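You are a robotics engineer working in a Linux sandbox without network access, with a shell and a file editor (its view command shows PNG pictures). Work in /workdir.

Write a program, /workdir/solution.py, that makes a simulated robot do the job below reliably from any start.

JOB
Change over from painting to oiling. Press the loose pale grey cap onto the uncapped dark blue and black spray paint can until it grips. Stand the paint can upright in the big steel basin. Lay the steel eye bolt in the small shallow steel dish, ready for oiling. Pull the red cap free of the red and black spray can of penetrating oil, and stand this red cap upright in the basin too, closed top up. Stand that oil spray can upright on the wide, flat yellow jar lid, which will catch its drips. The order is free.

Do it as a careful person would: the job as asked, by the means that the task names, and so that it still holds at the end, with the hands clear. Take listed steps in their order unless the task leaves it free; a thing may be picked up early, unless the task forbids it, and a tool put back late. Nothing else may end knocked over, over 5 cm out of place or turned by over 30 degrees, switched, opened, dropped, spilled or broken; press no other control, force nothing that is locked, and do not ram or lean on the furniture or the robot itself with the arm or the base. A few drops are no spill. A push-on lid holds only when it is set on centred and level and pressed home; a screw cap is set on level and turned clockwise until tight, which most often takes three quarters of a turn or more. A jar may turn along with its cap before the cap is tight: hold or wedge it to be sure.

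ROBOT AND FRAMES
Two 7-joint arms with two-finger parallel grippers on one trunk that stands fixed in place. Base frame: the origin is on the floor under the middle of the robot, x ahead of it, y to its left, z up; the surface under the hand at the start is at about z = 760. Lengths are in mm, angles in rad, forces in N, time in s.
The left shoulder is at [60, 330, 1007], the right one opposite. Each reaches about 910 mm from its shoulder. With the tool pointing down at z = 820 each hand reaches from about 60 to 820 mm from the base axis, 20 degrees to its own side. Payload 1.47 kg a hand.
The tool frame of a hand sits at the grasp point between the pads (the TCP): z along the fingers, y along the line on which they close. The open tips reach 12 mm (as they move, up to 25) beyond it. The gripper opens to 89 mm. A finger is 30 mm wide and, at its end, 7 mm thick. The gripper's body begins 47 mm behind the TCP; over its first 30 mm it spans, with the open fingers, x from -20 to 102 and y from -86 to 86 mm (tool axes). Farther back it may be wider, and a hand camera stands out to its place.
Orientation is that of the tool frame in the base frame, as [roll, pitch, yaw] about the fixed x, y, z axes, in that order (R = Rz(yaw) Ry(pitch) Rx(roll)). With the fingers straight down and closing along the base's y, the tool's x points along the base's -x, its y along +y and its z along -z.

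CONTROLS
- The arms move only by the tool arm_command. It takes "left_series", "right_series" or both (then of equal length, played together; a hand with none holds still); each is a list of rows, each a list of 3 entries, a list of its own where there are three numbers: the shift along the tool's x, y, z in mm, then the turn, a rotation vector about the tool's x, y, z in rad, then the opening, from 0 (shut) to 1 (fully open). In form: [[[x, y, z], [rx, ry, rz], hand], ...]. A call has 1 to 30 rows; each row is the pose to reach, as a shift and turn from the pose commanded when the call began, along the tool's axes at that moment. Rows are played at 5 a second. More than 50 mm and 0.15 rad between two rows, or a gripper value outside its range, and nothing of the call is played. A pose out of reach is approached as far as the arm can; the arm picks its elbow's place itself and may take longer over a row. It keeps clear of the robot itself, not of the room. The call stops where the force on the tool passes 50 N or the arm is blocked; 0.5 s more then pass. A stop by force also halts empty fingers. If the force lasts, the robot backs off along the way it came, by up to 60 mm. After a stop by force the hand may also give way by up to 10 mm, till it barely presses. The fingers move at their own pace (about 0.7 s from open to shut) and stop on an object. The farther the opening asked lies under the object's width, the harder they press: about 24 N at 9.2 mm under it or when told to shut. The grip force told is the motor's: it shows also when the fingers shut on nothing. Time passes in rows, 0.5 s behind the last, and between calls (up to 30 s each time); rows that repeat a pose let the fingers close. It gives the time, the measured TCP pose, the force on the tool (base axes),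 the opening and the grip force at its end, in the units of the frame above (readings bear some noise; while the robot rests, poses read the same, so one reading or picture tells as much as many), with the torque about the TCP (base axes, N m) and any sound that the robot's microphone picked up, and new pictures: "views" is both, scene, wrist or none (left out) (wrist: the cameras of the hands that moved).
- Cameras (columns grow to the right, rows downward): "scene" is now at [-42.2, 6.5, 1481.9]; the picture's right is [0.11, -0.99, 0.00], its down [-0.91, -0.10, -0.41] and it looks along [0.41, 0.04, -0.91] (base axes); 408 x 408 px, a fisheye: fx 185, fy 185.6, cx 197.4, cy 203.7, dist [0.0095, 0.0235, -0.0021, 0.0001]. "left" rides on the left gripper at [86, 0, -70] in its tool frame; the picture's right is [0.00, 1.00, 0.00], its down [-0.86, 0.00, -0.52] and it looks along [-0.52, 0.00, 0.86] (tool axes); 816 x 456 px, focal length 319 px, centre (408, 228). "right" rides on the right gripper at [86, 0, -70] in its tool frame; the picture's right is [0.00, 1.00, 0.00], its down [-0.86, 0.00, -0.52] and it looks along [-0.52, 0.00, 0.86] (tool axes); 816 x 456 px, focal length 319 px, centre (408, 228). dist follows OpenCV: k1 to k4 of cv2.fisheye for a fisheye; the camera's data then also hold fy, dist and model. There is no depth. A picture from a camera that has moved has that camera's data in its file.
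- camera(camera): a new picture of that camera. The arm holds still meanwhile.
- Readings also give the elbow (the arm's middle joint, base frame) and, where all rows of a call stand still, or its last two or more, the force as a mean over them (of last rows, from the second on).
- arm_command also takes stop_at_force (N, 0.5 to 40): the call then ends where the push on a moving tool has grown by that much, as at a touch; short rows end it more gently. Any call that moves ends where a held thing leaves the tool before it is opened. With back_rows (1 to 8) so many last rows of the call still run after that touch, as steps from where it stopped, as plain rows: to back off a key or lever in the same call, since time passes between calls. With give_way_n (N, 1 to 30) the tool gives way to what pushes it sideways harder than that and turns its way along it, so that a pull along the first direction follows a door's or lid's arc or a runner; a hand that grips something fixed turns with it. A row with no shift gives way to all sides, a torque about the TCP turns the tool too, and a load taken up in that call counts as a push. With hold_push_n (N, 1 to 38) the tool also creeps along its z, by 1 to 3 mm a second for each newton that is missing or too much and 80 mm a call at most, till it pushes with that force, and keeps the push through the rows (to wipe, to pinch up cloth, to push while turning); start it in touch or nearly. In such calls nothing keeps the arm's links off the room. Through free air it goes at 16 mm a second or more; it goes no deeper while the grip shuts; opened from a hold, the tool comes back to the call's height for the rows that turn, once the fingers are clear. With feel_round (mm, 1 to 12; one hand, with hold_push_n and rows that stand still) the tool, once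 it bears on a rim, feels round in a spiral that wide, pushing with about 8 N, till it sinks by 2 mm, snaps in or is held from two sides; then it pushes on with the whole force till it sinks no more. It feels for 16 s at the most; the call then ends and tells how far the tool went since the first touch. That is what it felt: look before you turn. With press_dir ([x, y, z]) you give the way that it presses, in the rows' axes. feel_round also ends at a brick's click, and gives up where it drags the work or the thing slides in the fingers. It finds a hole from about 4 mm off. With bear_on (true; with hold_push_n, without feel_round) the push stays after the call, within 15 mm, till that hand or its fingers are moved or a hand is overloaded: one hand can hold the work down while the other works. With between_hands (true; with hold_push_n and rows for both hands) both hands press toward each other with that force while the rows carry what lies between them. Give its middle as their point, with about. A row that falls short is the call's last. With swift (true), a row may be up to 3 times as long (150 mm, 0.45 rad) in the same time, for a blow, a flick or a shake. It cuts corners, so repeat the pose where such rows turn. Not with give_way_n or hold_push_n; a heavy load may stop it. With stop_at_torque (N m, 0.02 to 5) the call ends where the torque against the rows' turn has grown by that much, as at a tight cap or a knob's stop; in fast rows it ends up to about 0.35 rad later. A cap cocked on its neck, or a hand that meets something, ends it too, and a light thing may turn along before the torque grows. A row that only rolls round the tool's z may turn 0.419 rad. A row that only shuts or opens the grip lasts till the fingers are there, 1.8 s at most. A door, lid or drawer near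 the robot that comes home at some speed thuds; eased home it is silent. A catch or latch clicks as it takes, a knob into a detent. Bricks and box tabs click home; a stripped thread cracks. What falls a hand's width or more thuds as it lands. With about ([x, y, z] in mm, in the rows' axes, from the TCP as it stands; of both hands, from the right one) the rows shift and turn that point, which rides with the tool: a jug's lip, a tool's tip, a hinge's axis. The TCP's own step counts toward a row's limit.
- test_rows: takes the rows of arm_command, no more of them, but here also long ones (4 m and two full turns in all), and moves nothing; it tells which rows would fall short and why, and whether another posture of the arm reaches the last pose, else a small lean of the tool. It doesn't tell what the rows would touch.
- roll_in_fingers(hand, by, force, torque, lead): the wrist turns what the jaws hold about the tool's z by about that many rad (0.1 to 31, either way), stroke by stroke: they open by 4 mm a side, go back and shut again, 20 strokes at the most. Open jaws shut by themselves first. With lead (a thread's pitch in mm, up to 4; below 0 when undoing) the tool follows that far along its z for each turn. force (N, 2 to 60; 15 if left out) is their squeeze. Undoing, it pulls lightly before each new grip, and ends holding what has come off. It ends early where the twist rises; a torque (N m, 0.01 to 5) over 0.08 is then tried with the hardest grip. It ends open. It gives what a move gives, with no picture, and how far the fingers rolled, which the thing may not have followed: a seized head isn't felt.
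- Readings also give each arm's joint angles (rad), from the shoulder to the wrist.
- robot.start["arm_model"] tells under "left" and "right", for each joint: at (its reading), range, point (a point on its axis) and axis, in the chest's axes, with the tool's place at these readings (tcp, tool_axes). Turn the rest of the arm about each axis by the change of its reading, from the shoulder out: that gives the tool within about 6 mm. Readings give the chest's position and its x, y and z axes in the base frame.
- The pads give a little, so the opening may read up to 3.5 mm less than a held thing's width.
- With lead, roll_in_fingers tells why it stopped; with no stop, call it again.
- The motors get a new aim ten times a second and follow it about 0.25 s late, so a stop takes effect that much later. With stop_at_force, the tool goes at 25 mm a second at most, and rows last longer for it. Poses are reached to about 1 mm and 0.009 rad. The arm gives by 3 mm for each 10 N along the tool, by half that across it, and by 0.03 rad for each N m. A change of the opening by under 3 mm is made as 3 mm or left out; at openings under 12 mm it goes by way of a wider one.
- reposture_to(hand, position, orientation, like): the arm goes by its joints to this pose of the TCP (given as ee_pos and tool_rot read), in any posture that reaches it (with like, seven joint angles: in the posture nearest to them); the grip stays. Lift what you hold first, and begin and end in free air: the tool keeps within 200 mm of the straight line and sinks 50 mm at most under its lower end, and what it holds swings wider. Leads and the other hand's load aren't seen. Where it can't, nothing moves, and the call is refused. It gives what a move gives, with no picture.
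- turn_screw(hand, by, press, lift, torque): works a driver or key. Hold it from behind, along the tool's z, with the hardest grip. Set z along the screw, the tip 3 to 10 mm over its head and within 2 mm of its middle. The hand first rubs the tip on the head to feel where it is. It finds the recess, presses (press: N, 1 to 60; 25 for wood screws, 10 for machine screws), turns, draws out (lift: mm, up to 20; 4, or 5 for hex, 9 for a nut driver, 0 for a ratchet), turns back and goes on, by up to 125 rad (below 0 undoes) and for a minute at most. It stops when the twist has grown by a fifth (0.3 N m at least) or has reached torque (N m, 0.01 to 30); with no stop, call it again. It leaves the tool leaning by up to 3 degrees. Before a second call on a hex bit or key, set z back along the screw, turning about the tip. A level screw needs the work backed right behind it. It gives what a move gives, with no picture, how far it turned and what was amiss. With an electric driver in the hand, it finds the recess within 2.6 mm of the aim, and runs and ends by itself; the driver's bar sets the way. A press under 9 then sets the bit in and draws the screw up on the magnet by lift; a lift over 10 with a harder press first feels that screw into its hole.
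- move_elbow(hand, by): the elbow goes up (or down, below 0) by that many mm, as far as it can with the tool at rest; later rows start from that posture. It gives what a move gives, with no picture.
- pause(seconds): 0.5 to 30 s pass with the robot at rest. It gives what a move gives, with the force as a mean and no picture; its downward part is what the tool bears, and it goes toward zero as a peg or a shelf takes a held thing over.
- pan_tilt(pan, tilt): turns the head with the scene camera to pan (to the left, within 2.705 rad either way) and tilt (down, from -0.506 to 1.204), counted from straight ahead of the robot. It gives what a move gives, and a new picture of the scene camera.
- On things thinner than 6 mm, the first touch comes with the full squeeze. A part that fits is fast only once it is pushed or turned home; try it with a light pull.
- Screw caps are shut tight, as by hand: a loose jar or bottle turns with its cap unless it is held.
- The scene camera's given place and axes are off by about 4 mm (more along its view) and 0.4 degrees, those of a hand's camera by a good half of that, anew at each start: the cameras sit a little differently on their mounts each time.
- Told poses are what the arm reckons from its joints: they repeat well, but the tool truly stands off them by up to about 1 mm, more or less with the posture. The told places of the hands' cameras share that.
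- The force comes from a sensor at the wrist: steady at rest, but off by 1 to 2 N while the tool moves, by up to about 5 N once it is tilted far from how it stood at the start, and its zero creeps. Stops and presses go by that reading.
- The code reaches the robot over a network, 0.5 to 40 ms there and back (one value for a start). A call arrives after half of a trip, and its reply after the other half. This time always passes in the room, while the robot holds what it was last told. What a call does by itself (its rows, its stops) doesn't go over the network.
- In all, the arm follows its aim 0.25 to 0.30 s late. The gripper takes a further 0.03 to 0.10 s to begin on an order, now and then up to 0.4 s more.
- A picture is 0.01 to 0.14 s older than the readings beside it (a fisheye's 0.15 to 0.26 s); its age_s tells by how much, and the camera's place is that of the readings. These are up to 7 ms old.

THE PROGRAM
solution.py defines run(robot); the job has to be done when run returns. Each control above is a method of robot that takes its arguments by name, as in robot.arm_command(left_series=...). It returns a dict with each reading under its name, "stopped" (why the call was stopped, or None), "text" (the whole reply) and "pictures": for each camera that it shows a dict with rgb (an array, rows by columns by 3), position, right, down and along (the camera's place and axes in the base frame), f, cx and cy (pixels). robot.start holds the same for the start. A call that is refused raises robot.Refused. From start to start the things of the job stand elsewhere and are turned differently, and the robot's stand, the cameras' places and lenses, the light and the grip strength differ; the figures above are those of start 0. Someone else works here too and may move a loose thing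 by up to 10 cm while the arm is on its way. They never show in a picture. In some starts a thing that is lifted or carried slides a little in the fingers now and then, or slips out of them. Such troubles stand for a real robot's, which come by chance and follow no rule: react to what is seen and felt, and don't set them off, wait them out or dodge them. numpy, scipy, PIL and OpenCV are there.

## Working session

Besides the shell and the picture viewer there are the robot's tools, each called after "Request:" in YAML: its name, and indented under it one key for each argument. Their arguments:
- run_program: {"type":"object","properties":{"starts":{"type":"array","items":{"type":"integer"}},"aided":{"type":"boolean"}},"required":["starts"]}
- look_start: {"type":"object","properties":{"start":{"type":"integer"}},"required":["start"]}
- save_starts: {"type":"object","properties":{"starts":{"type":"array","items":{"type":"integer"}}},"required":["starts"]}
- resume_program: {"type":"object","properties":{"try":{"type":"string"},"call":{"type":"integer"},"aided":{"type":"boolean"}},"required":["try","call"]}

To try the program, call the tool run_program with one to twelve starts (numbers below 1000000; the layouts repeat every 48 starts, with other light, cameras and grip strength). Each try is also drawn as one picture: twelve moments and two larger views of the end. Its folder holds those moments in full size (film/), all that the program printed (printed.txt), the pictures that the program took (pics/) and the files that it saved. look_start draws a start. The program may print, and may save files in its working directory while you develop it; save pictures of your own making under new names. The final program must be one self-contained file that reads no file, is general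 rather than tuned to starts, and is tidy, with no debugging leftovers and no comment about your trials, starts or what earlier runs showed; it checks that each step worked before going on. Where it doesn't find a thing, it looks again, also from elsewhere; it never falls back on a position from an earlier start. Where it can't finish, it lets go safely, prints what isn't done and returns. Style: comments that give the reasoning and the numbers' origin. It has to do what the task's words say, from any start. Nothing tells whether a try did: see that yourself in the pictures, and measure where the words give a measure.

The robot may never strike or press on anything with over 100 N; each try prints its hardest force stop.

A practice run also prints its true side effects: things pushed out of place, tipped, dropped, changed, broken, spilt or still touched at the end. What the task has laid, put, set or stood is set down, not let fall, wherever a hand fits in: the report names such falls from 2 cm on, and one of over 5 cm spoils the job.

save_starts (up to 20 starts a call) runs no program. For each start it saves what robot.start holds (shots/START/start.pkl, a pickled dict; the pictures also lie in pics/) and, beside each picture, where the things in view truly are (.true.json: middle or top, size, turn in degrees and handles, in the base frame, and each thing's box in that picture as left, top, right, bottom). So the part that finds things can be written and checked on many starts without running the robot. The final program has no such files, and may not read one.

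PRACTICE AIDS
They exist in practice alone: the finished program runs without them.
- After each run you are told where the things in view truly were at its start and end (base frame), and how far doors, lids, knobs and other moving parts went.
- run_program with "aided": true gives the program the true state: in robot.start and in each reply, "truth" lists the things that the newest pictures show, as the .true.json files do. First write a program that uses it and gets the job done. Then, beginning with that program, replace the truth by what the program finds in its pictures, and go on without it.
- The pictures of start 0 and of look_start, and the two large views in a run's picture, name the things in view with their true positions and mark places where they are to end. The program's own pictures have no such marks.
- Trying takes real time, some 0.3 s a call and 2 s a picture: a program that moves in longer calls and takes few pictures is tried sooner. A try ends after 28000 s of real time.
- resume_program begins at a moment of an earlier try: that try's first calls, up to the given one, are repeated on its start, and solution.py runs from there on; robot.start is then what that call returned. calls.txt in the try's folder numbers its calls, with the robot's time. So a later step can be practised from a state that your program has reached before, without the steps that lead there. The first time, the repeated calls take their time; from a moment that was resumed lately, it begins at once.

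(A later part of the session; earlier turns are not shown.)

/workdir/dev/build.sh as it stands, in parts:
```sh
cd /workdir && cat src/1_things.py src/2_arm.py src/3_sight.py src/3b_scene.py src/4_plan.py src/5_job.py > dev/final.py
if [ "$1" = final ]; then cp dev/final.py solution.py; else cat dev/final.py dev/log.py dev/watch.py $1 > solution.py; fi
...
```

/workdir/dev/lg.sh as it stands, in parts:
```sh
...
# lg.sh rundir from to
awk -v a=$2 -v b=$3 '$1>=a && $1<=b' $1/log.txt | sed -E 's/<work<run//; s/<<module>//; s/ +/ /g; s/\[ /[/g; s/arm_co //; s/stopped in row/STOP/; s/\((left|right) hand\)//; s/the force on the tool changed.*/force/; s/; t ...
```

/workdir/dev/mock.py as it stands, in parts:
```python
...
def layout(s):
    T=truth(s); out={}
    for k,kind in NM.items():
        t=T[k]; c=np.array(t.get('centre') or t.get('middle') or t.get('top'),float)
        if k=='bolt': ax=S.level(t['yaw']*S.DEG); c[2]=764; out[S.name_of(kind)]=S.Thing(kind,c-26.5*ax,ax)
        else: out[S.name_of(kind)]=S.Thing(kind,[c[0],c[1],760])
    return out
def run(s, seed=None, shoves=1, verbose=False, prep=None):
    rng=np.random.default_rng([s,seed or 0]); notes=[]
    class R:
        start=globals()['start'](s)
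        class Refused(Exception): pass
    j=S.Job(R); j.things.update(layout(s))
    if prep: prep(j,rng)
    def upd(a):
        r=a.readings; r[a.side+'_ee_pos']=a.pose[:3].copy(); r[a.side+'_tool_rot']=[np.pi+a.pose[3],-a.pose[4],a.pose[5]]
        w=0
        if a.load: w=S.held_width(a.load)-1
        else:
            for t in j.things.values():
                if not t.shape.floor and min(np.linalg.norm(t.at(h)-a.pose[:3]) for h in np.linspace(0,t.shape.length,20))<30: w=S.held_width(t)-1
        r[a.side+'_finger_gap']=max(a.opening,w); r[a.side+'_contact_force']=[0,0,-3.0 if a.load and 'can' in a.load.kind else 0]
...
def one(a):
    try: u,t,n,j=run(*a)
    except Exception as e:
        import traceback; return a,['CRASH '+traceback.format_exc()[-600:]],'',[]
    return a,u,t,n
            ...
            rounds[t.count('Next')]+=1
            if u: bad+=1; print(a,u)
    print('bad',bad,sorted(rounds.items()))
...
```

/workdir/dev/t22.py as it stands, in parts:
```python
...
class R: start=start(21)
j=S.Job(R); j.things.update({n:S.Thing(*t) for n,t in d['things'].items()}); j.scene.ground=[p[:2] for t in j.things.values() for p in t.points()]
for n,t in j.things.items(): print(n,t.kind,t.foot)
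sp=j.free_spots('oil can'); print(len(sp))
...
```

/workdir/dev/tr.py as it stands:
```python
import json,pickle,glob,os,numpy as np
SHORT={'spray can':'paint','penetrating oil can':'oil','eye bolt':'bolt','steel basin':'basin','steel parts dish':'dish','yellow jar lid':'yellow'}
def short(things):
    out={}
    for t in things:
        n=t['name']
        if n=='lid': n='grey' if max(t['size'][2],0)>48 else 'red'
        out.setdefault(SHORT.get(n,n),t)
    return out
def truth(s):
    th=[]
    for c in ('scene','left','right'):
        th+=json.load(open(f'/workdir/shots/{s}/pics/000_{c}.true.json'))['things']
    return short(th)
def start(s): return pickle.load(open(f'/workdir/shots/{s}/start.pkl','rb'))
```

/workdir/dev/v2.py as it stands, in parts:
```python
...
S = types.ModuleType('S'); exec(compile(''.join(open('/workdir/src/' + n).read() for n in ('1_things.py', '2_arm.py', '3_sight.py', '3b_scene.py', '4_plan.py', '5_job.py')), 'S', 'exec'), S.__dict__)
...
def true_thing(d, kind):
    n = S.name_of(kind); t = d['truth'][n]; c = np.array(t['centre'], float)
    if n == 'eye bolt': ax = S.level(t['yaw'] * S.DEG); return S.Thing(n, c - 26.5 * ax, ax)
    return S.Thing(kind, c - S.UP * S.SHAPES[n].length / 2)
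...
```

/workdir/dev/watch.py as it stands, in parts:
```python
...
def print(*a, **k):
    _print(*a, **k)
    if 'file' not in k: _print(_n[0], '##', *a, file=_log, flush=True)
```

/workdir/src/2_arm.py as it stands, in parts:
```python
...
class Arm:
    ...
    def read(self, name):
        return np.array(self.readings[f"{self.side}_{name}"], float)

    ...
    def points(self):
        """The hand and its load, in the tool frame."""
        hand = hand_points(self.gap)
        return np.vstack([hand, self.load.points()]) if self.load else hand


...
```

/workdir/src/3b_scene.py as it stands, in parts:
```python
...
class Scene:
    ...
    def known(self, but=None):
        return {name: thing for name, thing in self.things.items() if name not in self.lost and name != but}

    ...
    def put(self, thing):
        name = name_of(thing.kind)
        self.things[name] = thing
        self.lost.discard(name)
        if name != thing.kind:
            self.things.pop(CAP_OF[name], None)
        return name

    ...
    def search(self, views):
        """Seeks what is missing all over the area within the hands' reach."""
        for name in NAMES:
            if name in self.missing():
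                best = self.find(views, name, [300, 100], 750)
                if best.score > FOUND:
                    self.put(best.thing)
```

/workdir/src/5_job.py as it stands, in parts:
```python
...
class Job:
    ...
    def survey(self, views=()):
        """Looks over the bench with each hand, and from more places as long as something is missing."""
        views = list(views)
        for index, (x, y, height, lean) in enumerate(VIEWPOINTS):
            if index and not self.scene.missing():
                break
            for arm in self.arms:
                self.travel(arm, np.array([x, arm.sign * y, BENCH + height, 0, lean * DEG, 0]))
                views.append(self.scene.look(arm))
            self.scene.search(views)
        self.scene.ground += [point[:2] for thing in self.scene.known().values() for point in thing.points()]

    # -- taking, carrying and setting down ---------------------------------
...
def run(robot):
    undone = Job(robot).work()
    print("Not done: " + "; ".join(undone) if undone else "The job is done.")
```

```bash
cd /workdir/dev && python - <<'E'
s=open('mock.py').read()
s=s.replace("    T=truth(s); out={}\n","    T=truth(s); out={}\n    T.setdefault('grey',{'centre':np.array(T['basin']['centre'])+[-70,230,0]})\n")
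open('mock.py','w').write(s)
E
time OMP_NUM_THREADS=1 python mock.py 3 0 5
```

```text
(5, 0, 3) ['CRASH rvey\n  File "/workdir/dev/mock.py", line 55, in look\n    if all(S.apart(m.middle,o.middle)>max(m.shape.radius,42*(n==\'eye bolt\'))+max(o.shape.radius,42*(o.kind==\'eye bolt\'))+8 for o in j.others(n)) and j.inland(m.middle)>(20-m.shape.radius*0.5 if m.shape.floor else -40):\n                                                                                                                                                     ~~~~~~~~^^^^^^^^^^\n  File "S", line 1131, in inland\n  File "scipy/spatial/_qhull.pyx", line 2486, in scipy.spatial._qhull.ConvexHull.__init__\nIndexError: tuple index out of range\n']
(15, 0, 3) ['CRASH Traceback (most recent call last):\n  File "/workdir/dev/mock.py", line 66, in one\n    try: u,t,n,j=run(*a)\n                 ~~~^^^^\n  File "/workdir/dev/mock.py", line 19, in run\n    j=S.Job(R); j.things.update(layout(s))\n                                ~~~~~~^^^\n  File "/workdir/dev/mock.py", line 10, in layout\n    t=T[k]; c=np.array(t.get(\'centre\') or t.get(\'middle\') or t.get(\'top\'),float)\n                       ^^^^^^^^^^^^^^^^^^^^^^^^^^^^^^^^^^^^^^^^^^^^^^^^^^\nValueError: The truth value of an array with more than one element is ambiguous. Use a.any() or a.all()\n']
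(23, 0, 3) ['CRASH rvey\n  File "/workdir/dev/mock.py", line 55, in look\n    if all(S.apart(m.middle,o.middle)>max(m.shape.radius,42*(n==\'eye bolt\'))+max(o.shape.radius,42*(o.kind==\'eye bolt\'))+8 for o in j.others(n)) and j.inland(m.middle)>(20-m.shape.radius*0.5 if m.shape.floor else -40):\n                                                                                                                                                     ~~~~~~~~^^^^^^^^^^\n  File "S", line 1131, in inland\n  File "scipy/spatial/_qhull.pyx", line 2486, in scipy.spatial._qhull.ConvexHull.__init__\nIndexError: tuple index out of range\n']
(27, 0, 3) ['CRASH rvey\n  File "/workdir/dev/mock.py", line 55, in look\n    if all(S.apart(m.middle,o.middle)>max(m.shape.radius,42*(n==\'eye bolt\'))+max(o.shape.radius,42*(o.kind==\'eye bolt\'))+8 for o in j.others(n)) and j.inland(m.middle)>(20-m.shape.radius*0.5 if m.shape.floor else -40):\n                                                                                                                                                     ~~~~~~~~^^^^^^^^^^\n  File "S", line 1131, in inland\n  File "scipy/spatial/_qhull.pyx", line 2486, in scipy.spatial._qhull.ConvexHull.__init__\nIndexError: tuple index out of range\n']
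(29, 0, 3) ['CRASH Traceback (most recent call last):\n  File "/workdir/dev/mock.py", line 66, in one\n    try: u,t,n,j=run(*a)\n                 ~~~^^^^\n  File "/workdir/dev/mock.py", line 19, in run\n    j=S.Job(R); j.things.update(layout(s))\n                                ~~~~~~^^^\n  File "/workdir/dev/mock.py", line 10, in layout\n    t=T[k]; c=np.array(t.get(\'centre\') or t.get(\'middle\') or t.get(\'top\'),float)\n                       ^^^^^^^^^^^^^^^^^^^^^^^^^^^^^^^^^^^^^^^^^^^^^^^^^^\nValueError: The truth value of an array with more than one element is ambiguous. Use a.any() or a.all()\n']
(34, 0, 3) ['CRASH rvey\n  File "/workdir/dev/mock.py", line 55, in look\n    if all(S.apart(m.middle,o.middle)>max(m.shape.radius,42*(n==\'eye bolt\'))+max(o.shape.radius,42*(o.kind==\'eye bolt\'))+8 for o in j.others(n)) and j.inland(m.middle)>(20-m.shape.radius*0.5 if m.shape.floor else -40):\n                                                                                                                                                     ~~~~~~~~^^^^^^^^^^\n  File "S", line 1131, in inland\n  File "scipy/spatial/_qhull.pyx", line 2486, in scipy.spatial._qhull.ConvexHull.__init__\nIndexError: tuple index out of range\n']
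(40, 0, 3) ['CRASH rvey\n  File "/workdir/dev/mock.py", line 55, in look\n    if all(S.apart(m.middle,o.middle)>max(m.shape.radius,42*(n==\'eye bolt\'))+max(o.shape.radius,42*(o.kind==\'eye bolt\'))+8 for o in j.others(n)) and j.inland(m.middle)>(20-m.shape.radius*0.5 if m.shape.floor else -40):\n                                                                                                                                                     ~~~~~~~~^^^^^^^^^^\n  File "S", line 1131, in inland\n  File "scipy/spatial/_qhull.pyx", line 2486, in scipy.spatial._qhull.ConvexHull.__init__\nIndexError: tuple index out of range\n']
(4, 1, 3) ['CRASH rvey\n  File "/workdir/dev/mock.py", line 55, in look\n    if all(S.apart(m.middle,o.middle)>max(m.shape.radius,42*(n==\'eye bolt\'))+max(o.shape.radius,42*(o.kind==\'eye bolt\'))+8 for o in j.others(n)) and j.inland(m.middle)>(20-m.shape.radius*0.5 if m.shape.floor else -40):\n                                                                                                                                                     ~~~~~~~~^^^^^^^^^^\n  File "S", line 1131, in inland\n  File "scipy/spatial/_qhull.pyx", line 2486, in scipy.spatial._qhull.ConvexHull.__init__\nIndexError: tuple index out of range\n']
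(14, 1, 3) ['CRASH rvey\n  File "/workdir/dev/mock.py", line 55, in look\n    if all(S.apart(m.middle,o.middle)>max(m.shape.radius,42*(n==\'eye bolt\'))+max(o.shape.radius,42*(o.kind==\'eye bolt\'))+8 for o in j.others(n)) and j.inland(m.middle)>(20-m.shape.radius*0.5 if m.shape.floor else -40):\n                                                                                                                                                     ~~~~~~~~^^^^^^^^^^\n  File "S", line 1131, in inland\n  File "scipy/spatial/_qhull.pyx", line 2486, in scipy.spatial._qhull.ConvexHull.__init__\nIndexError: tuple index out of range\n']
(15, 1, 3) ['CRASH Traceback (most recent call last):\n  File "/workdir/dev/mock.py", line 66, in one\n    try: u,t,n,j=run(*a)\n                 ~~~^^^^\n  File "/workdir/dev/mock.py", line 19, in run\n    j=S.Job(R); j.things.update(layout(s))\n                                ~~~~~~^^^\n  File "/workdir/dev/mock.py", line 10, in layout\n    t=T[k]; c=np.array(t.get(\'centre\') or t.get(\'middle\') or t.get(\'top\'),float)\n                       ^^^^^^^^^^^^^^^^^^^^^^^^^^^^^^^^^^^^^^^^^^^^^^^^^^\nValueError: The truth value of an array with more than one element is ambiguous. Use a.any() or a.all()\n']
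(18, 1, 3) ['CRASH rvey\n  File "/workdir/dev/mock.py", line 55, in look\n    if all(S.apart(m.middle,o.middle)>max(m.shape.radius,42*(n==\'eye bolt\'))+max(o.shape.radius,42*(o.kind==\'eye bolt\'))+8 for o in j.others(n)) and j.inland(m.middle)>(20-m.shape.radius*0.5 if m.shape.floor else -40):\n                                                                                                                                                     ~~~~~~~~^^^^^^^^^^\n  File "S", line 1131, in inland\n  File "scipy/spatial/_qhull.pyx", line 2486, in scipy.spatial._qhull.ConvexHull.__init__\nIndexError: tuple index out of range\n']
(25, 1, 3) ['CRASH rvey\n  File "/workdir/dev/mock.py", line 55, in look\n    if all(S.apart(m.middle,o.middle)>max(m.shape.radius,42*(n==\'eye bolt\'))+max(o.shape.radius,42*(o.kind==\'eye bolt\'))+8 for o in j.others(n)) and j.inland(m.middle)>(20-m.shape.radius*0.5 if m.shape.floor else -40):\n                                                                                                                                                     ~~~~~~~~^^^^^^^^^^\n  File "S", line 1131, in inland\n  File "scipy/spatial/_qhull.pyx", line 2486, in scipy.spatial._qhull.ConvexHull.__init__\nIndexError: tuple index out of range\n']
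(26, 1, 3) ['CRASH rvey\n  File "/workdir/dev/mock.py", line 55, in look\n    if all(S.apart(m.middle,o.middle)>max(m.shape.radius,42*(n==\'eye bolt\'))+max(o.shape.radius,42*(o.kind==\'eye bolt\'))+8 for o in j.others(n)) and j.inland(m.middle)>(20-m.shape.radius*0.5 if m.shape.floor else -40):\n                                                                                                                                                     ~~~~~~~~^^^^^^^^^^\n  File "S", line 1131, in inland\n  File "scipy/spatial/_qhull.pyx", line 2486, in scipy.spatial._qhull.ConvexHull.__init__\nIndexError: tuple index out of range\n']
(27, 1, 3) ['CRASH rvey\n  File "/workdir/dev/mock.py", line 55, in look\n    if all(S.apart(m.middle,o.middle)>max(m.shape.radius,42*(n==\'eye bolt\'))+max(o.shape.radius,42*(o.kind==\'eye bolt\'))+8 for o in j.others(n)) and j.inland(m.middle)>(20-m.shape.radius*0.5 if m.shape.floor else -40):\n                                                                                                                                                     ~~~~~~~~^^^^^^^^^^\n  File "S", line 1131, in inland\n  File "scipy/spatial/_qhull.pyx", line 2486, in scipy.spatial._qhull.ConvexHull.__init__\nIndexError: tuple index out of range\n']
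(29, 1, 3) ['CRASH Traceback (most recent call last):\n  File "/workdir/dev/mock.py", line 66, in one\n    try: u,t,n,j=run(*a)\n                 ~~~^^^^\n  File "/workdir/dev/mock.py", line 19, in run\n    j=S.Job(R); j.things.update(layout(s))\n                                ~~~~~~^^^\n  File "/workdir/dev/mock.py", line 10, in layout\n    t=T[k]; c=np.array(t.get(\'centre\') or t.get(\'middle\') or t.get(\'top\'),float)\n                       ^^^^^^^^^^^^^^^^^^^^^^^^^^^^^^^^^^^^^^^^^^^^^^^^^^\nValueError: The truth value of an array with more than one element is ambiguous. Use a.any() or a.all()\n']
(33, 1, 3) ['CRASH rvey\n  File "/workdir/dev/mock.py", line 55, in look\n    if all(S.apart(m.middle,o.middle)>max(m.shape.radius,42*(n==\'eye bolt\'))+max(o.shape.radius,42*(o.kind==\'eye bolt\'))+8 for o in j.others(n)) and j.inland(m.middle)>(20-m.shape.radius*0.5 if m.shape.floor else -40):\n                                                                                                                                                     ~~~~~~~~^^^^^^^^^^\n  File "S", line 1131, in inland\n  File "scipy/spatial/_qhull.pyx", line 2486, in scipy.spatial._qhull.ConvexHull.__init__\nIndexError: tuple index out of range\n']
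(43, 1, 3) ['CRASH rvey\n  File "/workdir/dev/mock.py", line 55, in look\n    if all(S.apart(m.middle,o.middle)>max(m.shape.radius,42*(n==\'eye bolt\'))+max(o.shape.radius,42*(o.kind==\'eye bolt\'))+8 for o in j.others(n)) and j.inland(m.middle)>(20-m.shape.radius*0.5 if m.shape.floor else -40):\n                                                                                                                                                     ~~~~~~~~^^^^^^^^^^\n  File "S", line 1131, in inland\n  File "scipy/spatial/_qhull.pyx", line 2486, in scipy.spatial._qhull.ConvexHull.__init__\nIndexError: tuple index out of range\n']
(3, 2, 3) ['CRASH rvey\n  File "/workdir/dev/mock.py", line 55, in look\n    if all(S.apart(m.middle,o.middle)>max(m.shape.radius,42*(n==\'eye bolt\'))+max(o.shape.radius,42*(o.kind==\'eye bolt\'))+8 for o in j.others(n)) and j.inland(m.middle)>(20-m.shape.radius*0.5 if m.shape.floor else -40):\n                                                                                                                                                     ~~~~~~~~^^^^^^^^^^\n  File "S", line 1131, in inland\n  File "scipy/spatial/_qhull.pyx", line 2486, in scipy.spatial._qhull.ConvexHull.__init__\nIndexError: tuple index out of range\n']
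(8, 2, 3) ['CRASH rvey\n  File "/workdir/dev/mock.py", line 55, in look\n    if all(S.apart(m.middle,o.middle)>max(m.shape.radius,42*(n==\'eye bolt\'))+max(o.shape.radius,42*(o.kind==\'eye bolt\'))+8 for o in j.others(n)) and j.inland(m.middle)>(20-m.shape.radius*0.5 if m.shape.floor else -40):\n                                                                                                                                                     ~~~~~~~~^^^^^^^^^^\n  File "S", line 1131, in inland\n  File "scipy/spatial/_qhull.pyx", line 2486, in scipy.spatial._qhull.ConvexHull.__init__\nIndexError: tuple index out of range\n']
(13, 2, 3) ['CRASH rvey\n  File "/workdir/dev/mock.py", line 55, in look\n    if all(S.apart(m.middle,o.middle)>max(m.shape.radius,42*(n==\'eye bolt\'))+max(o.shape.radius,42*(o.kind==\'eye bolt\'))+8 for o in j.others(n)) and j.inland(m.middle)>(20-m.shape.radius*0.5 if m.shape.floor else -40):\n                                                                                                                                                     ~~~~~~~~^^^^^^^^^^\n  File "S", line 1131, in inland\n  File "scipy/spatial/_qhull.pyx", line 2486, in scipy.spatial._qhull.ConvexHull.__init__\nIndexError: tuple index out of range\n']
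(15, 2, 3) ['CRASH Traceback (most recent call last):\n  File "/workdir/dev/mock.py", line 66, in one\n    try: u,t,n,j=run(*a)\n                 ~~~^^^^\n  File "/workdir/dev/mock.py", line 19, in run\n    j=S.Job(R); j.things.update(layout(s))\n                                ~~~~~~^^^\n  File "/workdir/dev/mock.py", line 10, in layout\n    t=T[k]; c=np.array(t.get(\'centre\') or t.get(\'middle\') or t.get(\'top\'),float)\n                       ^^^^^^^^^^^^^^^^^^^^^^^^^^^^^^^^^^^^^^^^^^^^^^^^^^\nValueError: The truth value of an array with more than one element is ambiguous. Use a.any() or a.all()\n']
(23, 2, 3) ['CRASH rvey\n  File "/workdir/dev/mock.py", line 55, in look\n    if all(S.apart(m.middle,o.middle)>max(m.shape.radius,42*(n==\'eye bolt\'))+max(o.shape.radius,42*(o.kind==\'eye bolt\'))+8 for o in j.others(n)) and j.inland(m.middle)>(20-m.shape.radius*0.5 if m.shape.floor else -40):\n                                                                                                                                                     ~~~~~~~~^^^^^^^^^^\n  File "S", line 1131, in inland\n  File "scipy/spatial/_qhull.pyx", line 2486, in scipy.spatial._qhull.ConvexHull.__init__\nIndexError: tuple index out of range\n']
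(29, 2, 3) ['CRASH Traceback (most recent call last):\n  File "/workdir/dev/mock.py", line 66, in one\n    try: u,t,n,j=run(*a)\n                 ~~~^^^^\n  File "/workdir/dev/mock.py", line 19, in run\n    j=S.Job(R); j.things.update(layout(s))\n                                ~~~~~~^^^\n  File "/workdir/dev/mock.py", line 10, in layout\n    t=T[k]; c=np.array(t.get(\'centre\') or t.get(\'middle\') or t.get(\'top\'),float)\n                       ^^^^^^^^^^^^^^^^^^^^^^^^^^^^^^^^^^^^^^^^^^^^^^^^^^\nValueError: The truth value of an array with more than one element is ambiguous. Use a.any() or a.all()\n']
(30, 2, 3) ['CRASH rvey\n  File "/workdir/dev/mock.py", line 55, in look\n    if all(S.apart(m.middle,o.middle)>max(m.shape.radius,42*(n==\'eye bolt\'))+max(o.shape.radius,42*(o.kind==\'eye bolt\'))+8 for o in j.others(n)) and j.inland(m.middle)>(20-m.shape.radius*0.5 if m.shape.floor else -40):\n                                                                                                                                                     ~~~~~~~~^^^^^^^^^^\n  File "S", line 1131, in inland\n  File "scipy/spatial/_qhull.pyx", line 2486, in scipy.spatial._qhull.ConvexHull.__init__\nIndexError: tuple index out of range\n']
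< truncated lines 25-26 >
...eye bolt\'))+8 for o in j.others(n)) and j.inland(m.middle)>(20-m.shape.radius*0.5 if m.shape.floor else -40):\n                                                                                                                                                     ~~~~~~~~^^^^^^^^^^\n  File "S", line 1131, in inland\n  File "scipy/spatial/_qhull.pyx", line 2486, in scipy.spatial._qhull.ConvexHull.__init__\nIndexError: tuple index out of range\n']
(1, 3, 3) ['CRASH rvey\n  File "/workdir/dev/mock.py", line 55, in look\n    if all(S.apart(m.middle,o.middle)>max(m.shape.radius,42*(n==\'eye bolt\'))+max(o.shape.radius,42*(o.kind==\'eye bolt\'))+8 for o in j.others(n)) and j.inland(m.middle)>(20-m.shape.radius*0.5 if m.shape.floor else -40):\n                                                                                                                                                     ~~~~~~~~^^^^^^^^^^\n  File "S", line 1131, in inland\n  File "scipy/spatial/_qhull.pyx", line 2486, in scipy.spatial._qhull.ConvexHull.__init__\nIndexError: tuple index out of range\n']
(10, 3, 3) ['CRASH rvey\n  File "/workdir/dev/mock.py", line 55, in look\n    if all(S.apart(m.middle,o.middle)>max(m.shape.radius,42*(n==\'eye bolt\'))+max(o.shape.radius,42*(o.kind==\'eye bolt\'))+8 for o in j.others(n)) and j.inland(m.middle)>(20-m.shape.radius*0.5 if m.shape.floor else -40):\n                                                                                                                                                     ~~~~~~~~^^^^^^^^^^\n  File "S", line 1131, in inland\n  File "scipy/spatial/_qhull.pyx", line 2486, in scipy.spatial._qhull.ConvexHull.__init__\nIndexError: tuple index out of range\n']
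(11, 3, 3) ['CRASH rvey\n  File "/workdir/dev/mock.py", line 55, in look\n    if all(S.apart(m.middle,o.middle)>max(m.shape.radius,42*(n==\'eye bolt\'))+max(o.shape.radius,42*(o.kind==\'eye bolt\'))+8 for o in j.others(n)) and j.inland(m.middle)>(20-m.shape.radius*0.5 if m.shape.floor else -40):\n                                                                                                                                                     ~~~~~~~~^^^^^^^^^^\n  File "S", line 1131, in inland\n  File "scipy/spatial/_qhull.pyx", line 2486, in scipy.spatial._qhull.ConvexHull.__init__\nIndexError: tuple index out of range\n']
(13, 3, 3) ['CRASH rvey\n  File "/workdir/dev/mock.py", line 55, in look\n    if all(S.apart(m.middle,o.middle)>max(m.shape.radius,42*(n==\'eye bolt\'))+max(o.shape.radius,42*(o.kind==\'eye bolt\'))+8 for o in j.others(n)) and j.inland(m.middle)>(20-m.shape.radius*0.5 if m.shape.floor else -40):\n                                                                                                                                                     ~~~~~~~~^^^^^^^^^^\n  File "S", line 1131, in inland\n  File "scipy/spatial/_qhull.pyx", line 2486, in scipy.spatial._qhull.ConvexHull.__init__\nIndexError: tuple index out of range\n']
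(15, 3, 3) ['CRASH Traceback (most recent call last):\n  File "/workdir/dev/mock.py", line 66, in one\n    try: u,t,n,j=run(*a)\n                 ~~~^^^^\n  File "/workdir/dev/mock.py", line 19, in run\n    j=S.Job(R); j.things.update(layout(s))\n                                ~~~~~~^^^\n  File "/workdir/dev/mock.py", line 10, in layout\n    t=T[k]; c=np.array(t.get(\'centre\') or t.get(\'middle\') or t.get(\'top\'),float)\n                       ^^^^^^^^^^^^^^^^^^^^^^^^^^^^^^^^^^^^^^^^^^^^^^^^^^\nValueError: The truth value of an array with more than one element is ambiguous. Use a.any() or a.all()\n']
(26, 3, 3) ['CRASH rvey\n  File "/workdir/dev/mock.py", line 55, in look\n    if all(S.apart(m.middle,o.middle)>max(m.shape.radius,42*(n==\'eye bolt\'))+max(o.shape.radius,42*(o.kind==\'eye bolt\'))+8 for o in j.others(n)) and j.inland(m.middle)>(20-m.shape.radius*0.5 if m.shape.floor else -40):\n                                                                                                                                                     ~~~~~~~~^^^^^^^^^^\n  File "S", line 1131, in inland\n  File "scipy/spatial/_qhull.pyx", line 2486, in scipy.spatial._qhull.ConvexHull.__init__\nIndexError: tuple index out of range\n']
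(29, 3, 3) ['CRASH Traceback (most recent call last):\n  File "/workdir/dev/mock.py", line 66, in one\n    try: u,t,n,j=run(*a)\n                 ~~~^^^^\n  File "/workdir/dev/mock.py", line 19, in run\n    j=S.Job(R); j.things.update(layout(s))\n                                ~~~~~~^^^\n  File "/workdir/dev/mock.py", line 10, in layout\n    t=T[k]; c=np.array(t.get(\'centre\') or t.get(\'middle\') or t.get(\'top\'),float)\n                       ^^^^^^^^^^^^^^^^^^^^^^^^^^^^^^^^^^^^^^^^^^^^^^^^^^\nValueError: The truth value of an array with more than one element is ambiguous. Use a.any() or a.all()\n']
(35, 3, 3) ['CRASH rvey\n  File "/workdir/dev/mock.py", line 55, in look\n    if all(S.apart(m.middle,o.middle)>max(m.shape.radius,42*(n==\'eye bolt\'))+max(o.shape.radius,42*(o.kind==\'eye bolt\'))+8 for o in j.others(n)) and j.inland(m.middle)>(20-m.shape.radius*0.5 if m.shape.floor else -40):\n                                                                                                                                                     ~~~~~~~~^^^^^^^^^^\n  File "S", line 1131, in inland\n  File "scipy/spatial/_qhull.pyx", line 2486, in scipy.spatial._qhull.ConvexHull.__init__\nIndexError: tuple index out of range\n']
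(40, 3, 3) ['CRASH rvey\n  File "/workdir/dev/mock.py", line 55, in look\n    if all(S.apart(m.middle,o.middle)>max(m.shape.radius,42*(n==\'eye bolt\'))+max(o.shape.radius,42*(o.kind==\'eye bolt\'))+8 for o in j.others(n)) and j.inland(m.middle)>(20-m.shape.radius*0.5 if m.shape.floor else -40):\n                                                                                                                                                     ~~~~~~~~^^^^^^^^^^\n  File "S", line 1131, in inland\n  File "scipy/spatial/_qhull.pyx", line 2486, in scipy.spatial._qhull.ConvexHull.__init__\nIndexError: tuple index out of range\n']
(41, 3, 3) ['CRASH rvey\n  File "/workdir/dev/mock.py", line 55, in look\n    if all(S.apart(m.middle,o.middle)>max(m.shape.radius,42*(n==\'eye bolt\'))+max(o.shape.radius,42*(o.kind==\'eye bolt\'))+8 for o in j.others(n)) and j.inland(m.middle)>(20-m.shape.radius*0.5 if m.shape.floor else -40):\n                                                                                                                                                     ~~~~~~~~^^^^^^^^^^\n  File "S", line 1131, in inland\n  File "scipy/spatial/_qhull.pyx", line 2486, in scipy.spatial._qhull.ConvexHull.__init__\nIndexError: tuple index out of range\n']
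(3, 4, 3) ['CRASH rvey\n  File "/workdir/dev/mock.py", line 55, in look\n    if all(S.apart(m.middle,o.middle)>max(m.shape.radius,42*(n==\'eye bolt\'))+max(o.shape.radius,42*(o.kind==\'eye bolt\'))+8 for o in j.others(n)) and j.inland(m.middle)>(20-m.shape.radius*0.5 if m.shape.floor else -40):\n                                                                                                                                                     ~~~~~~~~^^^^^^^^^^\n  File "S", line 1131, in inland\n  File "scipy/spatial/_qhull.pyx", line 2486, in scipy.spatial._qhull.ConvexHull.__init__\nIndexError: tuple index out of range\n']
(5, 4, 3) ['CRASH rvey\n  File "/workdir/dev/mock.py", line 55, in look\n    if all(S.apart(m.middle,o.middle)>max(m.shape.radius,42*(n==\'eye bolt\'))+max(o.shape.radius,42*(o.kind==\'eye bolt\'))+8 for o in j.others(n)) and j.inland(m.middle)>(20-m.shape.radius*0.5 if m.shape.floor else -40):\n                                                                                                                                                     ~~~~~~~~^^^^^^^^^^\n  File "S", line 1131, in inland\n  File "scipy/spatial/_qhull.pyx", line 2486, in scipy.spatial._qhull.ConvexHull.__init__\nIndexError: tuple index out of range\n']
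(15, 4, 3) ['CRASH Traceback (most recent call last):\n  File "/workdir/dev/mock.py", line 66, in one\n    try: u,t,n,j=run(*a)\n                 ~~~^^^^\n  File "/workdir/dev/mock.py", line 19, in run\n    j=S.Job(R); j.things.update(layout(s))\n                                ~~~~~~^^^\n  File "/workdir/dev/mock.py", line 10, in layout\n    t=T[k]; c=np.array(t.get(\'centre\') or t.get(\'middle\') or t.get(\'top\'),float)\n                       ^^^^^^^^^^^^^^^^^^^^^^^^^^^^^^^^^^^^^^^^^^^^^^^^^^\nValueError: The truth value of an array with more than one element is ambiguous. Use a.any() or a.all()\n']
(19, 4, 3) ['CRASH rvey\n  File "/workdir/dev/mock.py", line 55, in look\n    if all(S.apart(m.middle,o.middle)>max(m.shape.radius,42*(n==\'eye bolt\'))+max(o.shape.radius,42*(o.kind==\'eye bolt\'))+8 for o in j.others(n)) and j.inland(m.middle)>(20-m.shape.radius*0.5 if m.shape.floor else -40):\n                                                                                                                                                     ~~~~~~~~^^^^^^^^^^\n  File "S", line 1131, in inland\n  File "scipy/spatial/_qhull.pyx", line 2486, in scipy.spatial._qhull.ConvexHull.__init__\nIndexError: tuple index out of range\n']
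(25, 4, 3) ['CRASH rvey\n  File "/workdir/dev/mock.py", line 55, in look\n    if all(S.apart(m.middle,o.middle)>max(m.shape.radius,42*(n==\'eye bolt\'))+max(o.shape.radius,42*(o.kind==\'eye bolt\'))+8 for o in j.others(n)) and j.inland(m.middle)>(20-m.shape.radius*0.5 if m.shape.floor else -40):\n                                                                                                                                                     ~~~~~~~~^^^^^^^^^^\n  File "S", line 1131, in inland\n  File "scipy/spatial/_qhull.pyx", line 2486, in scipy.spatial._qhull.ConvexHull.__init__\nIndexError: tuple index out of range\n']
(26, 4, 3) ['CRASH rvey\n  File "/workdir/dev/mock.py", line 55, in look\n    if all(S.apart(m.middle,o.middle)>max(m.shape.radius,42*(n==\'eye bolt\'))+max(o.shape.radius,42*(o.kind==\'eye bolt\'))+8 for o in j.others(n)) and j.inland(m.middle)>(20-m.shape.radius*0.5 if m.shape.floor else -40):\n                                                                                                                                                     ~~~~~~~~^^^^^^^^^^\n  File "S", line 1131, in inland\n  File "scipy/spatial/_qhull.pyx", line 2486, in scipy.spatial._qhull.ConvexHull.__init__\nIndexError: tuple index out of range\n']
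(28, 4, 3) ['CRASH rvey\n  File "/workdir/dev/mock.py", line 55, in look\n    if all(S.apart(m.middle,o.middle)>max(m.shape.radius,42*(n==\'eye bolt\'))+max(o.shape.radius,42*(o.kind==\'eye bolt\'))+8 for o in j.others(n)) and j.inland(m.middle)>(20-m.shape.radius*0.5 if m.shape.floor else -40):\n                                                                                                                                                     ~~~~~~~~^^^^^^^^^^\n  File "S", line 1131, in inland\n  File "scipy/spatial/_qhull.pyx", line 2486, in scipy.spatial._qhull.ConvexHull.__init__\nIndexError: tuple index out of range\n']
(29, 4, 3) ['CRASH Traceback (most recent call last):\n  File "/workdir/dev/mock.py", line 66, in one\n    try: u,t,n,j=run(*a)\n                 ~~~^^^^\n  File "/workdir/dev/mock.py", line 19, in run\n    j=S.Job(R); j.things.update(layout(s))\n                                ~~~~~~^^^\n  File "/workdir/dev/mock.py", line 10, in layout\n    t=T[k]; c=np.array(t.get(\'centre\') or t.get(\'middle\') or t.get(\'top\'),float)\n                       ^^^^^^^^^^^^^^^^^^^^^^^^^^^^^^^^^^^^^^^^^^^^^^^^^^\nValueError: The truth value of an array with more than one element is ambiguous. Use a.any() or a.all()\n']
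(31, 4, 3) ['CRASH rvey\n  File "/workdir/dev/mock.py", line 55, in look\n    if all(S.apart(m.middle,o.middle)>max(m.shape.radius,42*(n==\'eye bolt\'))+max(o.shape.radius,42*(o.kind==\'eye bolt\'))+8 for o in j.others(n)) and j.inland(m.middle)>(20-m.shape.radius*0.5 if m.shape.floor else -40):\n                                                                                                                                                     ~~~~~~~~^^^^^^^^^^\n  File "S", line 1131, in inland\n  File "scipy/spatial/_qhull.pyx", line 2486, in scipy.spatial._qhull.ConvexHull.__init__\nIndexError: tuple index out of range\n']
(32, 4, 3) ['CRASH rvey\n  File "/workdir/dev/mock.py", line 55, in look\n    if all(S.apart(m.middle,o.middle)>max(m.shape.radius,42*(n==\'eye bolt\'))+max(o.shape.radius,42*(o.kind==\'eye bolt\'))+8 for o in j.others(n)) and j.inland(m.middle)>(20-m.shape.radius*0.5 if m.shape.floor else -40):\n                                                                                                                                                     ~~~~~~~~^^^^^^^^^^\n  File "S", line 1131, in inland\n  File "scipy/spatial/_qhull.pyx", line 2486, in scipy.spatial._qhull.ConvexHull.__init__\nIndexError: tuple index out of range\n']
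(39, 4, 3) ['pull the red cap off the oil can', 'stand the oil can on the yellow lid']
(40, 4, 3) ['CRASH rvey\n  File "/workdir/dev/mock.py", line 55, in look\n    if all(S.apart(m.middle,o.middle)>max(m.shape.radius,42*(n==\'eye bolt\'))+max(o.shape.radius,42*(o.kind==\'eye bolt\'))+8 for o in j.others(n)) and j.inland(m.middle)>(20-m.shape.radius*0.5 if m.shape.floor else -40):\n                                                                                                                                                     ~~~~~~~~^^^^^^^^^^\n  File "S", line 1131, in inland\n  File "scipy/spatial/_qhull.pyx", line 2486, in scipy.spatial._qhull.ConvexHull.__init__\nIndexError: tuple index out of range\n']
(43, 4, 3) ['CRASH rvey\n  File "/workdir/dev/mock.py", line 55, in look\n    if all(S.apart(m.middle,o.middle)>max(m.shape.radius,42*(n==\'eye bolt\'))+max(o.shape.radius,42*(o.kind==\'eye bolt\'))+8 for o in j.others(n)) and j.inland(m.middle)>(20-m.shape.radius*0.5 if m.shape.floor else -40):\n                                                                                                                                                     ~~~~~~~~^^^^^^^^^^\n  File "S", line 1131, in inland\n  File "scipy/spatial/_qhull.pyx", line 2486, in scipy.spatial._qhull.ConvexHull.__init__\nIndexError: tuple index out of range\n']
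bad 49 [(0, 47), (5, 23), (6, 64), (7, 61), (8, 37), (9, 7), (10, 1)]
27 unreach:r:move<park<begin (30, 4, 3)
2 touch:r:move<travel<approach:paint can (20, 4, 3)
1   there is no place for the grey cap (22, 0, 3)
1   no hand can take the eye bolt to its place (38, 2, 3)
1   no way to carry the oil can (39, 4, 3)
1 touch:l:move<park<travel:paint can (44, 0, 3)
1 touch:l:move<uncap_oil_can<attempt:capped oil can (42, 2, 3)
1 touch:r:move<approach<take:paint can (46, 2, 3)
1 touch:l:move<bring<set_down:dish (14, 4, 3)
real	6m19.445s
user	12m28.161s
sys	0m0.924s
```

```bash
cd /workdir && python - <<'E'
def sub(path, old, new, count=1):
    s=open(path).read(); assert s.count(old)>=1, (path, old); open(path,'w').write(s.replace(old,new,count))
sub('src/5_job.py','''        self.scene.ground += [point[:2] for thing in self.scene.known().values() for point in thing.points()]
''','')
sub('src/3b_scene.py','''                    self.put(best.thing)
''','''                    self.put(best.thing)
                    self.ground += list(best.thing.points()[:, :2])
''')
sub('dev/mock.py',"+[-70,230,0]})","+[-70,230,0]})")
sub('dev/mock.py',"t.get('centre') or t.get('middle') or t.get('top')","t['centre']")
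sub('dev/mock.py',"    if prep:","    j.scene.ground=[p[:2] for t in j.things.values() for p in t.points()]\n    if prep:")
sub('dev/mock.py',"['CRASH '+traceback.format_exc()[-600:]]","['CRASH '+repr(e)[:80]+' '+'<'.join(f.name for f in traceback.extract_tb(e.__traceback__)[::-1][:4])]")
sub('dev/mock.py',"if u: bad+=1; print(a,u)","if u:\n                bad+=1\n                if bad<12: print(a,u)")
E
cd dev && python -c "
from mock import *
for a in (39,4,3),(20,4,3),(42,2,3):
    u,t,n,j=run(*a); print(a,t,n)
" 2>&1 | cut -c1-200 | head -60
```

```text
(39, 4, 3) Next: pull the red cap off the oil can
Next: stand the oil can on the yellow lid
  SHOVE dish [482. 278. 760.] [440.54 327.32 760.  ]
  the dish has moved
Next: stand the oil can on the yellow lid
  SHOVE paint can [684. -57. 760.] [627.44  -1.73 760.  ]
  the paint can has moved
Next: stand the oil can on the yellow lid
  SHOVE dish [440.54 327.32 760.  ] [503.67 279.09 760.  ]
  the dish has moved
Next: stand the oil can on the yellow lid
  no way to carry the oil can
  no way to carry the oil can
Next: set the grey cap on the paint can
Next: stand the paint can in the basin
Next: lay the eye bolt in the dish
 []
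(20, 4, 3) Next: pull the red cap off the oil can
Next: pull the red cap off the oil can
Next: stand the oil can on the yellow lid
  SHOVE dish [572. 624. 760.] [560.19 526.95 760.  ]
  the dish has moved
Next: stand the oil can on the yellow lid
Next: set the grey cap on the paint can
  SHOVE paint can [511.  98. 760.] [480.13  43.65 760.  ]
  the paint can has moved
Next: set the grey cap on the paint can
  SHOVE paint can [480.13  43.65 760.  ] [514.77 104.91 760.  ]
  the paint can has moved
Next: set the grey cap on the paint can
Next: stand the paint can in the basin
Next: lay the eye bolt in the dish
 ['touch:r:move<travel<approach:paint can']
(42, 2, 3) Next: pull the red cap off the oil can
  SHOVE eye bolt [484.9  52.6 764. ] [464.99  93.61 764.  ]
Next: pull the red cap off the oil can
  SHOVE oil can [610. 150. 760.] [682.74 210.54 760.  ]
  the oil can has moved
Next: pull the red cap off the oil can
Next: pull the red cap off the oil can
Next: stand the oil can on the yellow lid
  SHOVE grey cap [550. -50. 760.] [619.67 -89.65 760.  ]
Next: set the grey cap on the paint can
Next: stand the paint can in the basin
Next: lay the eye bolt in the dish
 ['touch:l:move<uncap_oil_can<attempt:capped oil can']
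```

```bash
cd /workdir/dev && python -c "
from mock import *
cp=S.carry_path
def dbg(arm,end,things,inland):
    try: return cp(arm,end,things,inland)
    except S.Trouble:
        print(arm.side,arm.pose,end,[(t.kind,t.foot) for t in things],file=sys.stderr)
        sol=arm.chain.solve
        def solve(p,*a,**k):
            r=sol(p,*a,**k); print(''.join('.X'[int(not o)] for o in r[1]), p[~r[1]][:1], r[0][~r[1]][:1],file=sys.stderr); return r
        arm.chain.solve=solve
        try: cp(arm,end,things,inland)
        finally: arm.chain.solve=sol; sys.exit()
S.carry_path=dbg
run(39,4,3)
" 2>&1 | cut -c1-420 | head -8
```

```text
left [698.    49.   911.     0.     0.17   0.26] [680.   300.   927.     0.     0.17  -0.  ] [('paint can', array([627.44,  -1.73, 760.  ])), ('grey cap', array([500., -50., 760.])), ('basin', array([ 570., -280.,  760.])), ('dish', array([503.67, 279.09, 760.  ])), ('yellow lid', array([680., 300., 760.])), ('eye bolt', array([550.08,  81.51, 764.  ])), ('red cap', array([ 612., -280.,  765.]))]
XXX................ [[ 698.     49.   1090.      0.      0.17    0.26]] [[ 0.48  0.85 -0.08  0.8  -0.05  1.72  0.68]]
XXX................... [[ 698.     49.   1090.      0.      0.17    0.26]] [[ 0.48  0.85 -0.08  0.8  -0.05  1.72  0.68]]
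XXX.................. [[ 698.     49.   1090.      0.      0.17    0.26]] [[ 0.48  0.85 -0.08  0.8  -0.05  1.72  0.68]]
XXX................... [[ 698.     49.   1090.      0.      0.17    0.26]] [[ 0.48  0.85 -0.08  0.8  -0.05  1.72  0.68]]
XXX......................... [[ 698.     49.   1090.      0.      0.17    0.26]] [[ 0.48  0.85 -0.08  0.8  -0.05  1.72  0.68]]
XXX........................ [[ 698.     49.   1090.      0.      0.17    0.26]] [[ 0.48  0.85 -0.08  0.8  -0.05  1.72  0.68]]
XXX......................... [[ 698.     49.   1090.      0.      0.17    0.26]] [[ 0.48  0.85 -0.08  0.8  -0.05  1.72  0.68]]
```

```bash
cd /workdir && grep -h -o "heard[^]]*" runs/01[4-7]*/log.txt | sort | uniq -c; grep -n -B3 -A3 "heard: pop" runs/017_start32/log.txt | cut -c1-230 | sed -E 's/<work<run//; s/ +/ /g' | tail -18; head -c 600 runs/017_start32/calls.txt; grep -m2 -i "heard" runs/017_start32/calls.txt | cut -c1-500
```

```text
     18 heard: pop'
     19 heard: snap'
74-49 t97.3 r arm_co 2 move<pull_cap<uncap_oil_can<attempt [628.8 15.6 969.9] [ 0. 10. 75.] F [-0.3 0.1 0.2] gap 88.8 0.0 - 
75-50 t100.9 r arm_co 11 feel<pull_cap<uncap_oil_can<attempt [630.9 24.5 919.4] [ 0. 10. 75.] F [-0.2 -0.2 0.4] gap 88.8 0.1 - 
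76-51 t102.1 r arm_co 1 set_opening<pull_cap<uncap_oil_can<attempt [630.9 25.4 920.3] [-0. 10. 75.] F [0.6 1.5 1.8] gap 65.5 27.7 - 
77:52 t106.7 r arm_co 20 pull_cap<uncap_oil_can<attempt<work [630.6 24.4 959.2] [-0. 10. 75.] F [-0.1 0. 0.3] gap 65.5 27.6 - ['heard: pop'] 
78-53 t107.6 r arm_co 2 move<pull_cap<uncap_oil_can<attempt [630.7 25.1 983.8] [-0. 10. 75.] F [-0.2 -0.1 0.2] gap 65.5 28.3 red cap 
79-54 t108.8 l arm_co 1 set_opening<uncap_oil_can<attempt<work [631. 26.3 845.9] [ 0. 78. -105.] F [-0.5 0.2 -0.2] gap 88.3 0.1 - 
80-55 t111.6 l arm_co 11 move<uncap_oil_can<attempt<work [ 661. 141.9 1139. ] [ -0. 78. -105.] F [-0.6 0.5 -0.2] gap 88.3 0.1 - 
--
689-502 V149 cpu0.1 paint=0.52/1.0 | ERR paint can:1 
690-503 t634.7 l arm_co 1 set_opening<close_on<take<transfer [548.4 -0.7 939.4] [ 0. 20. -30.] F [0.2 0.8 0.5] gap 65.5 28.1 - 
691-504 t635.7 l arm_co 2 move<take<transfer<bring_nearer [547.7 -1.3 967. ] [ 0. 20. -30.] F [ 0. 0.3 -4.3] gap 65.5 27.6 capped paint can 
692:505 t637.8 l arm_co 7 move<bring<set_down<transfer [550.5 59.5 968.4] [ -0. 20. -30.] F [ 0.3 -0.4 0.2] gap 66.5 0.7 capped paint can ['heard: pop'] 
693-506 t637.8 l camera 0 look<_wlook<bring<set_down<transfer [550.5 59.5 968.4] [ -0. 20. -30.] F [ 0.3 -0.4 0.2] gap 66.5 0.7 capped paint can 
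694-506 V150 cpu0.1 | ERR LOAD [ 11.3 2.1 -27.3] tilt 0.1 
695-507 t638.8 l arm_co 1 move<lower<set_down<transfer [550. 59.5 968.2] [ 0. 20. -30.] F [0.1 0. 0.3] gap 65.5 27.8 capped paint can 
1 0.0 s camera
2 0.3 s camera
3 2.0 s arm_command
4 5.0 s reposture_to
5 7.0 s arm_command
6 10.0 s reposture_to
7 12.2 s arm_command
8 12.2 s camera
9 13.2 s arm_command
10 15.6 s reposture_to
11 17.8 s arm_command
12 17.8 s camera
13 30.5 s arm_command
14 32.8 s reposture_to
15 36.2 s arm_command
16 36.2 s camera
17 38.2 s arm_command
18 40.6 s reposture_to
19 44.6 s arm_command
20 44.7 s camera
21 48.6 s arm_command
22 51.1 s reposture_to
23 54.3 s arm_command
24 54.3 s camera
25 55.5 s arm_command
26 57.5 s reposture_to
27 61.3 s arm_command
28 61.3 s camera
29 65.0 s arm_command
30 67.7 s
```

```bash
cd /workdir && cat runs/01[67]*/log.txt | grep -E "move<" | grep -E " (capped )?(paint|oil) can " | python3 -c "
import sys,re,collections,numpy as np
D=collections.defaultdict(list)
for l in sys.stdin:
    m=re.search(r'F \[([^\]]*)\] gap \S+ \S+ ([a-z ]+can)',l)
    if m: D[m[2]].append(float(m[1].split()[2]))
for k,v in D.items(): print(k,len(v),np.percentile(v,[0,5,50,95,100]).round(1), sorted(v)[-6:])
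"
```

```text
oil can 27 [-3.5 -3.3 -2.8 -2.4 -2.3] [-2.7, -2.6, -2.5, -2.4, -2.4, -2.3]
capped paint can 120 [-4.6 -4.3 -3.9 -3.3  1.6] [-3.0, -0.1, 0.2, 0.2, 0.3, 1.6]
capped oil can 4 [-3.8 -3.7 -3.4 -3.1 -3.1] [-3.8, -3.4, -3.3, -3.1]
```

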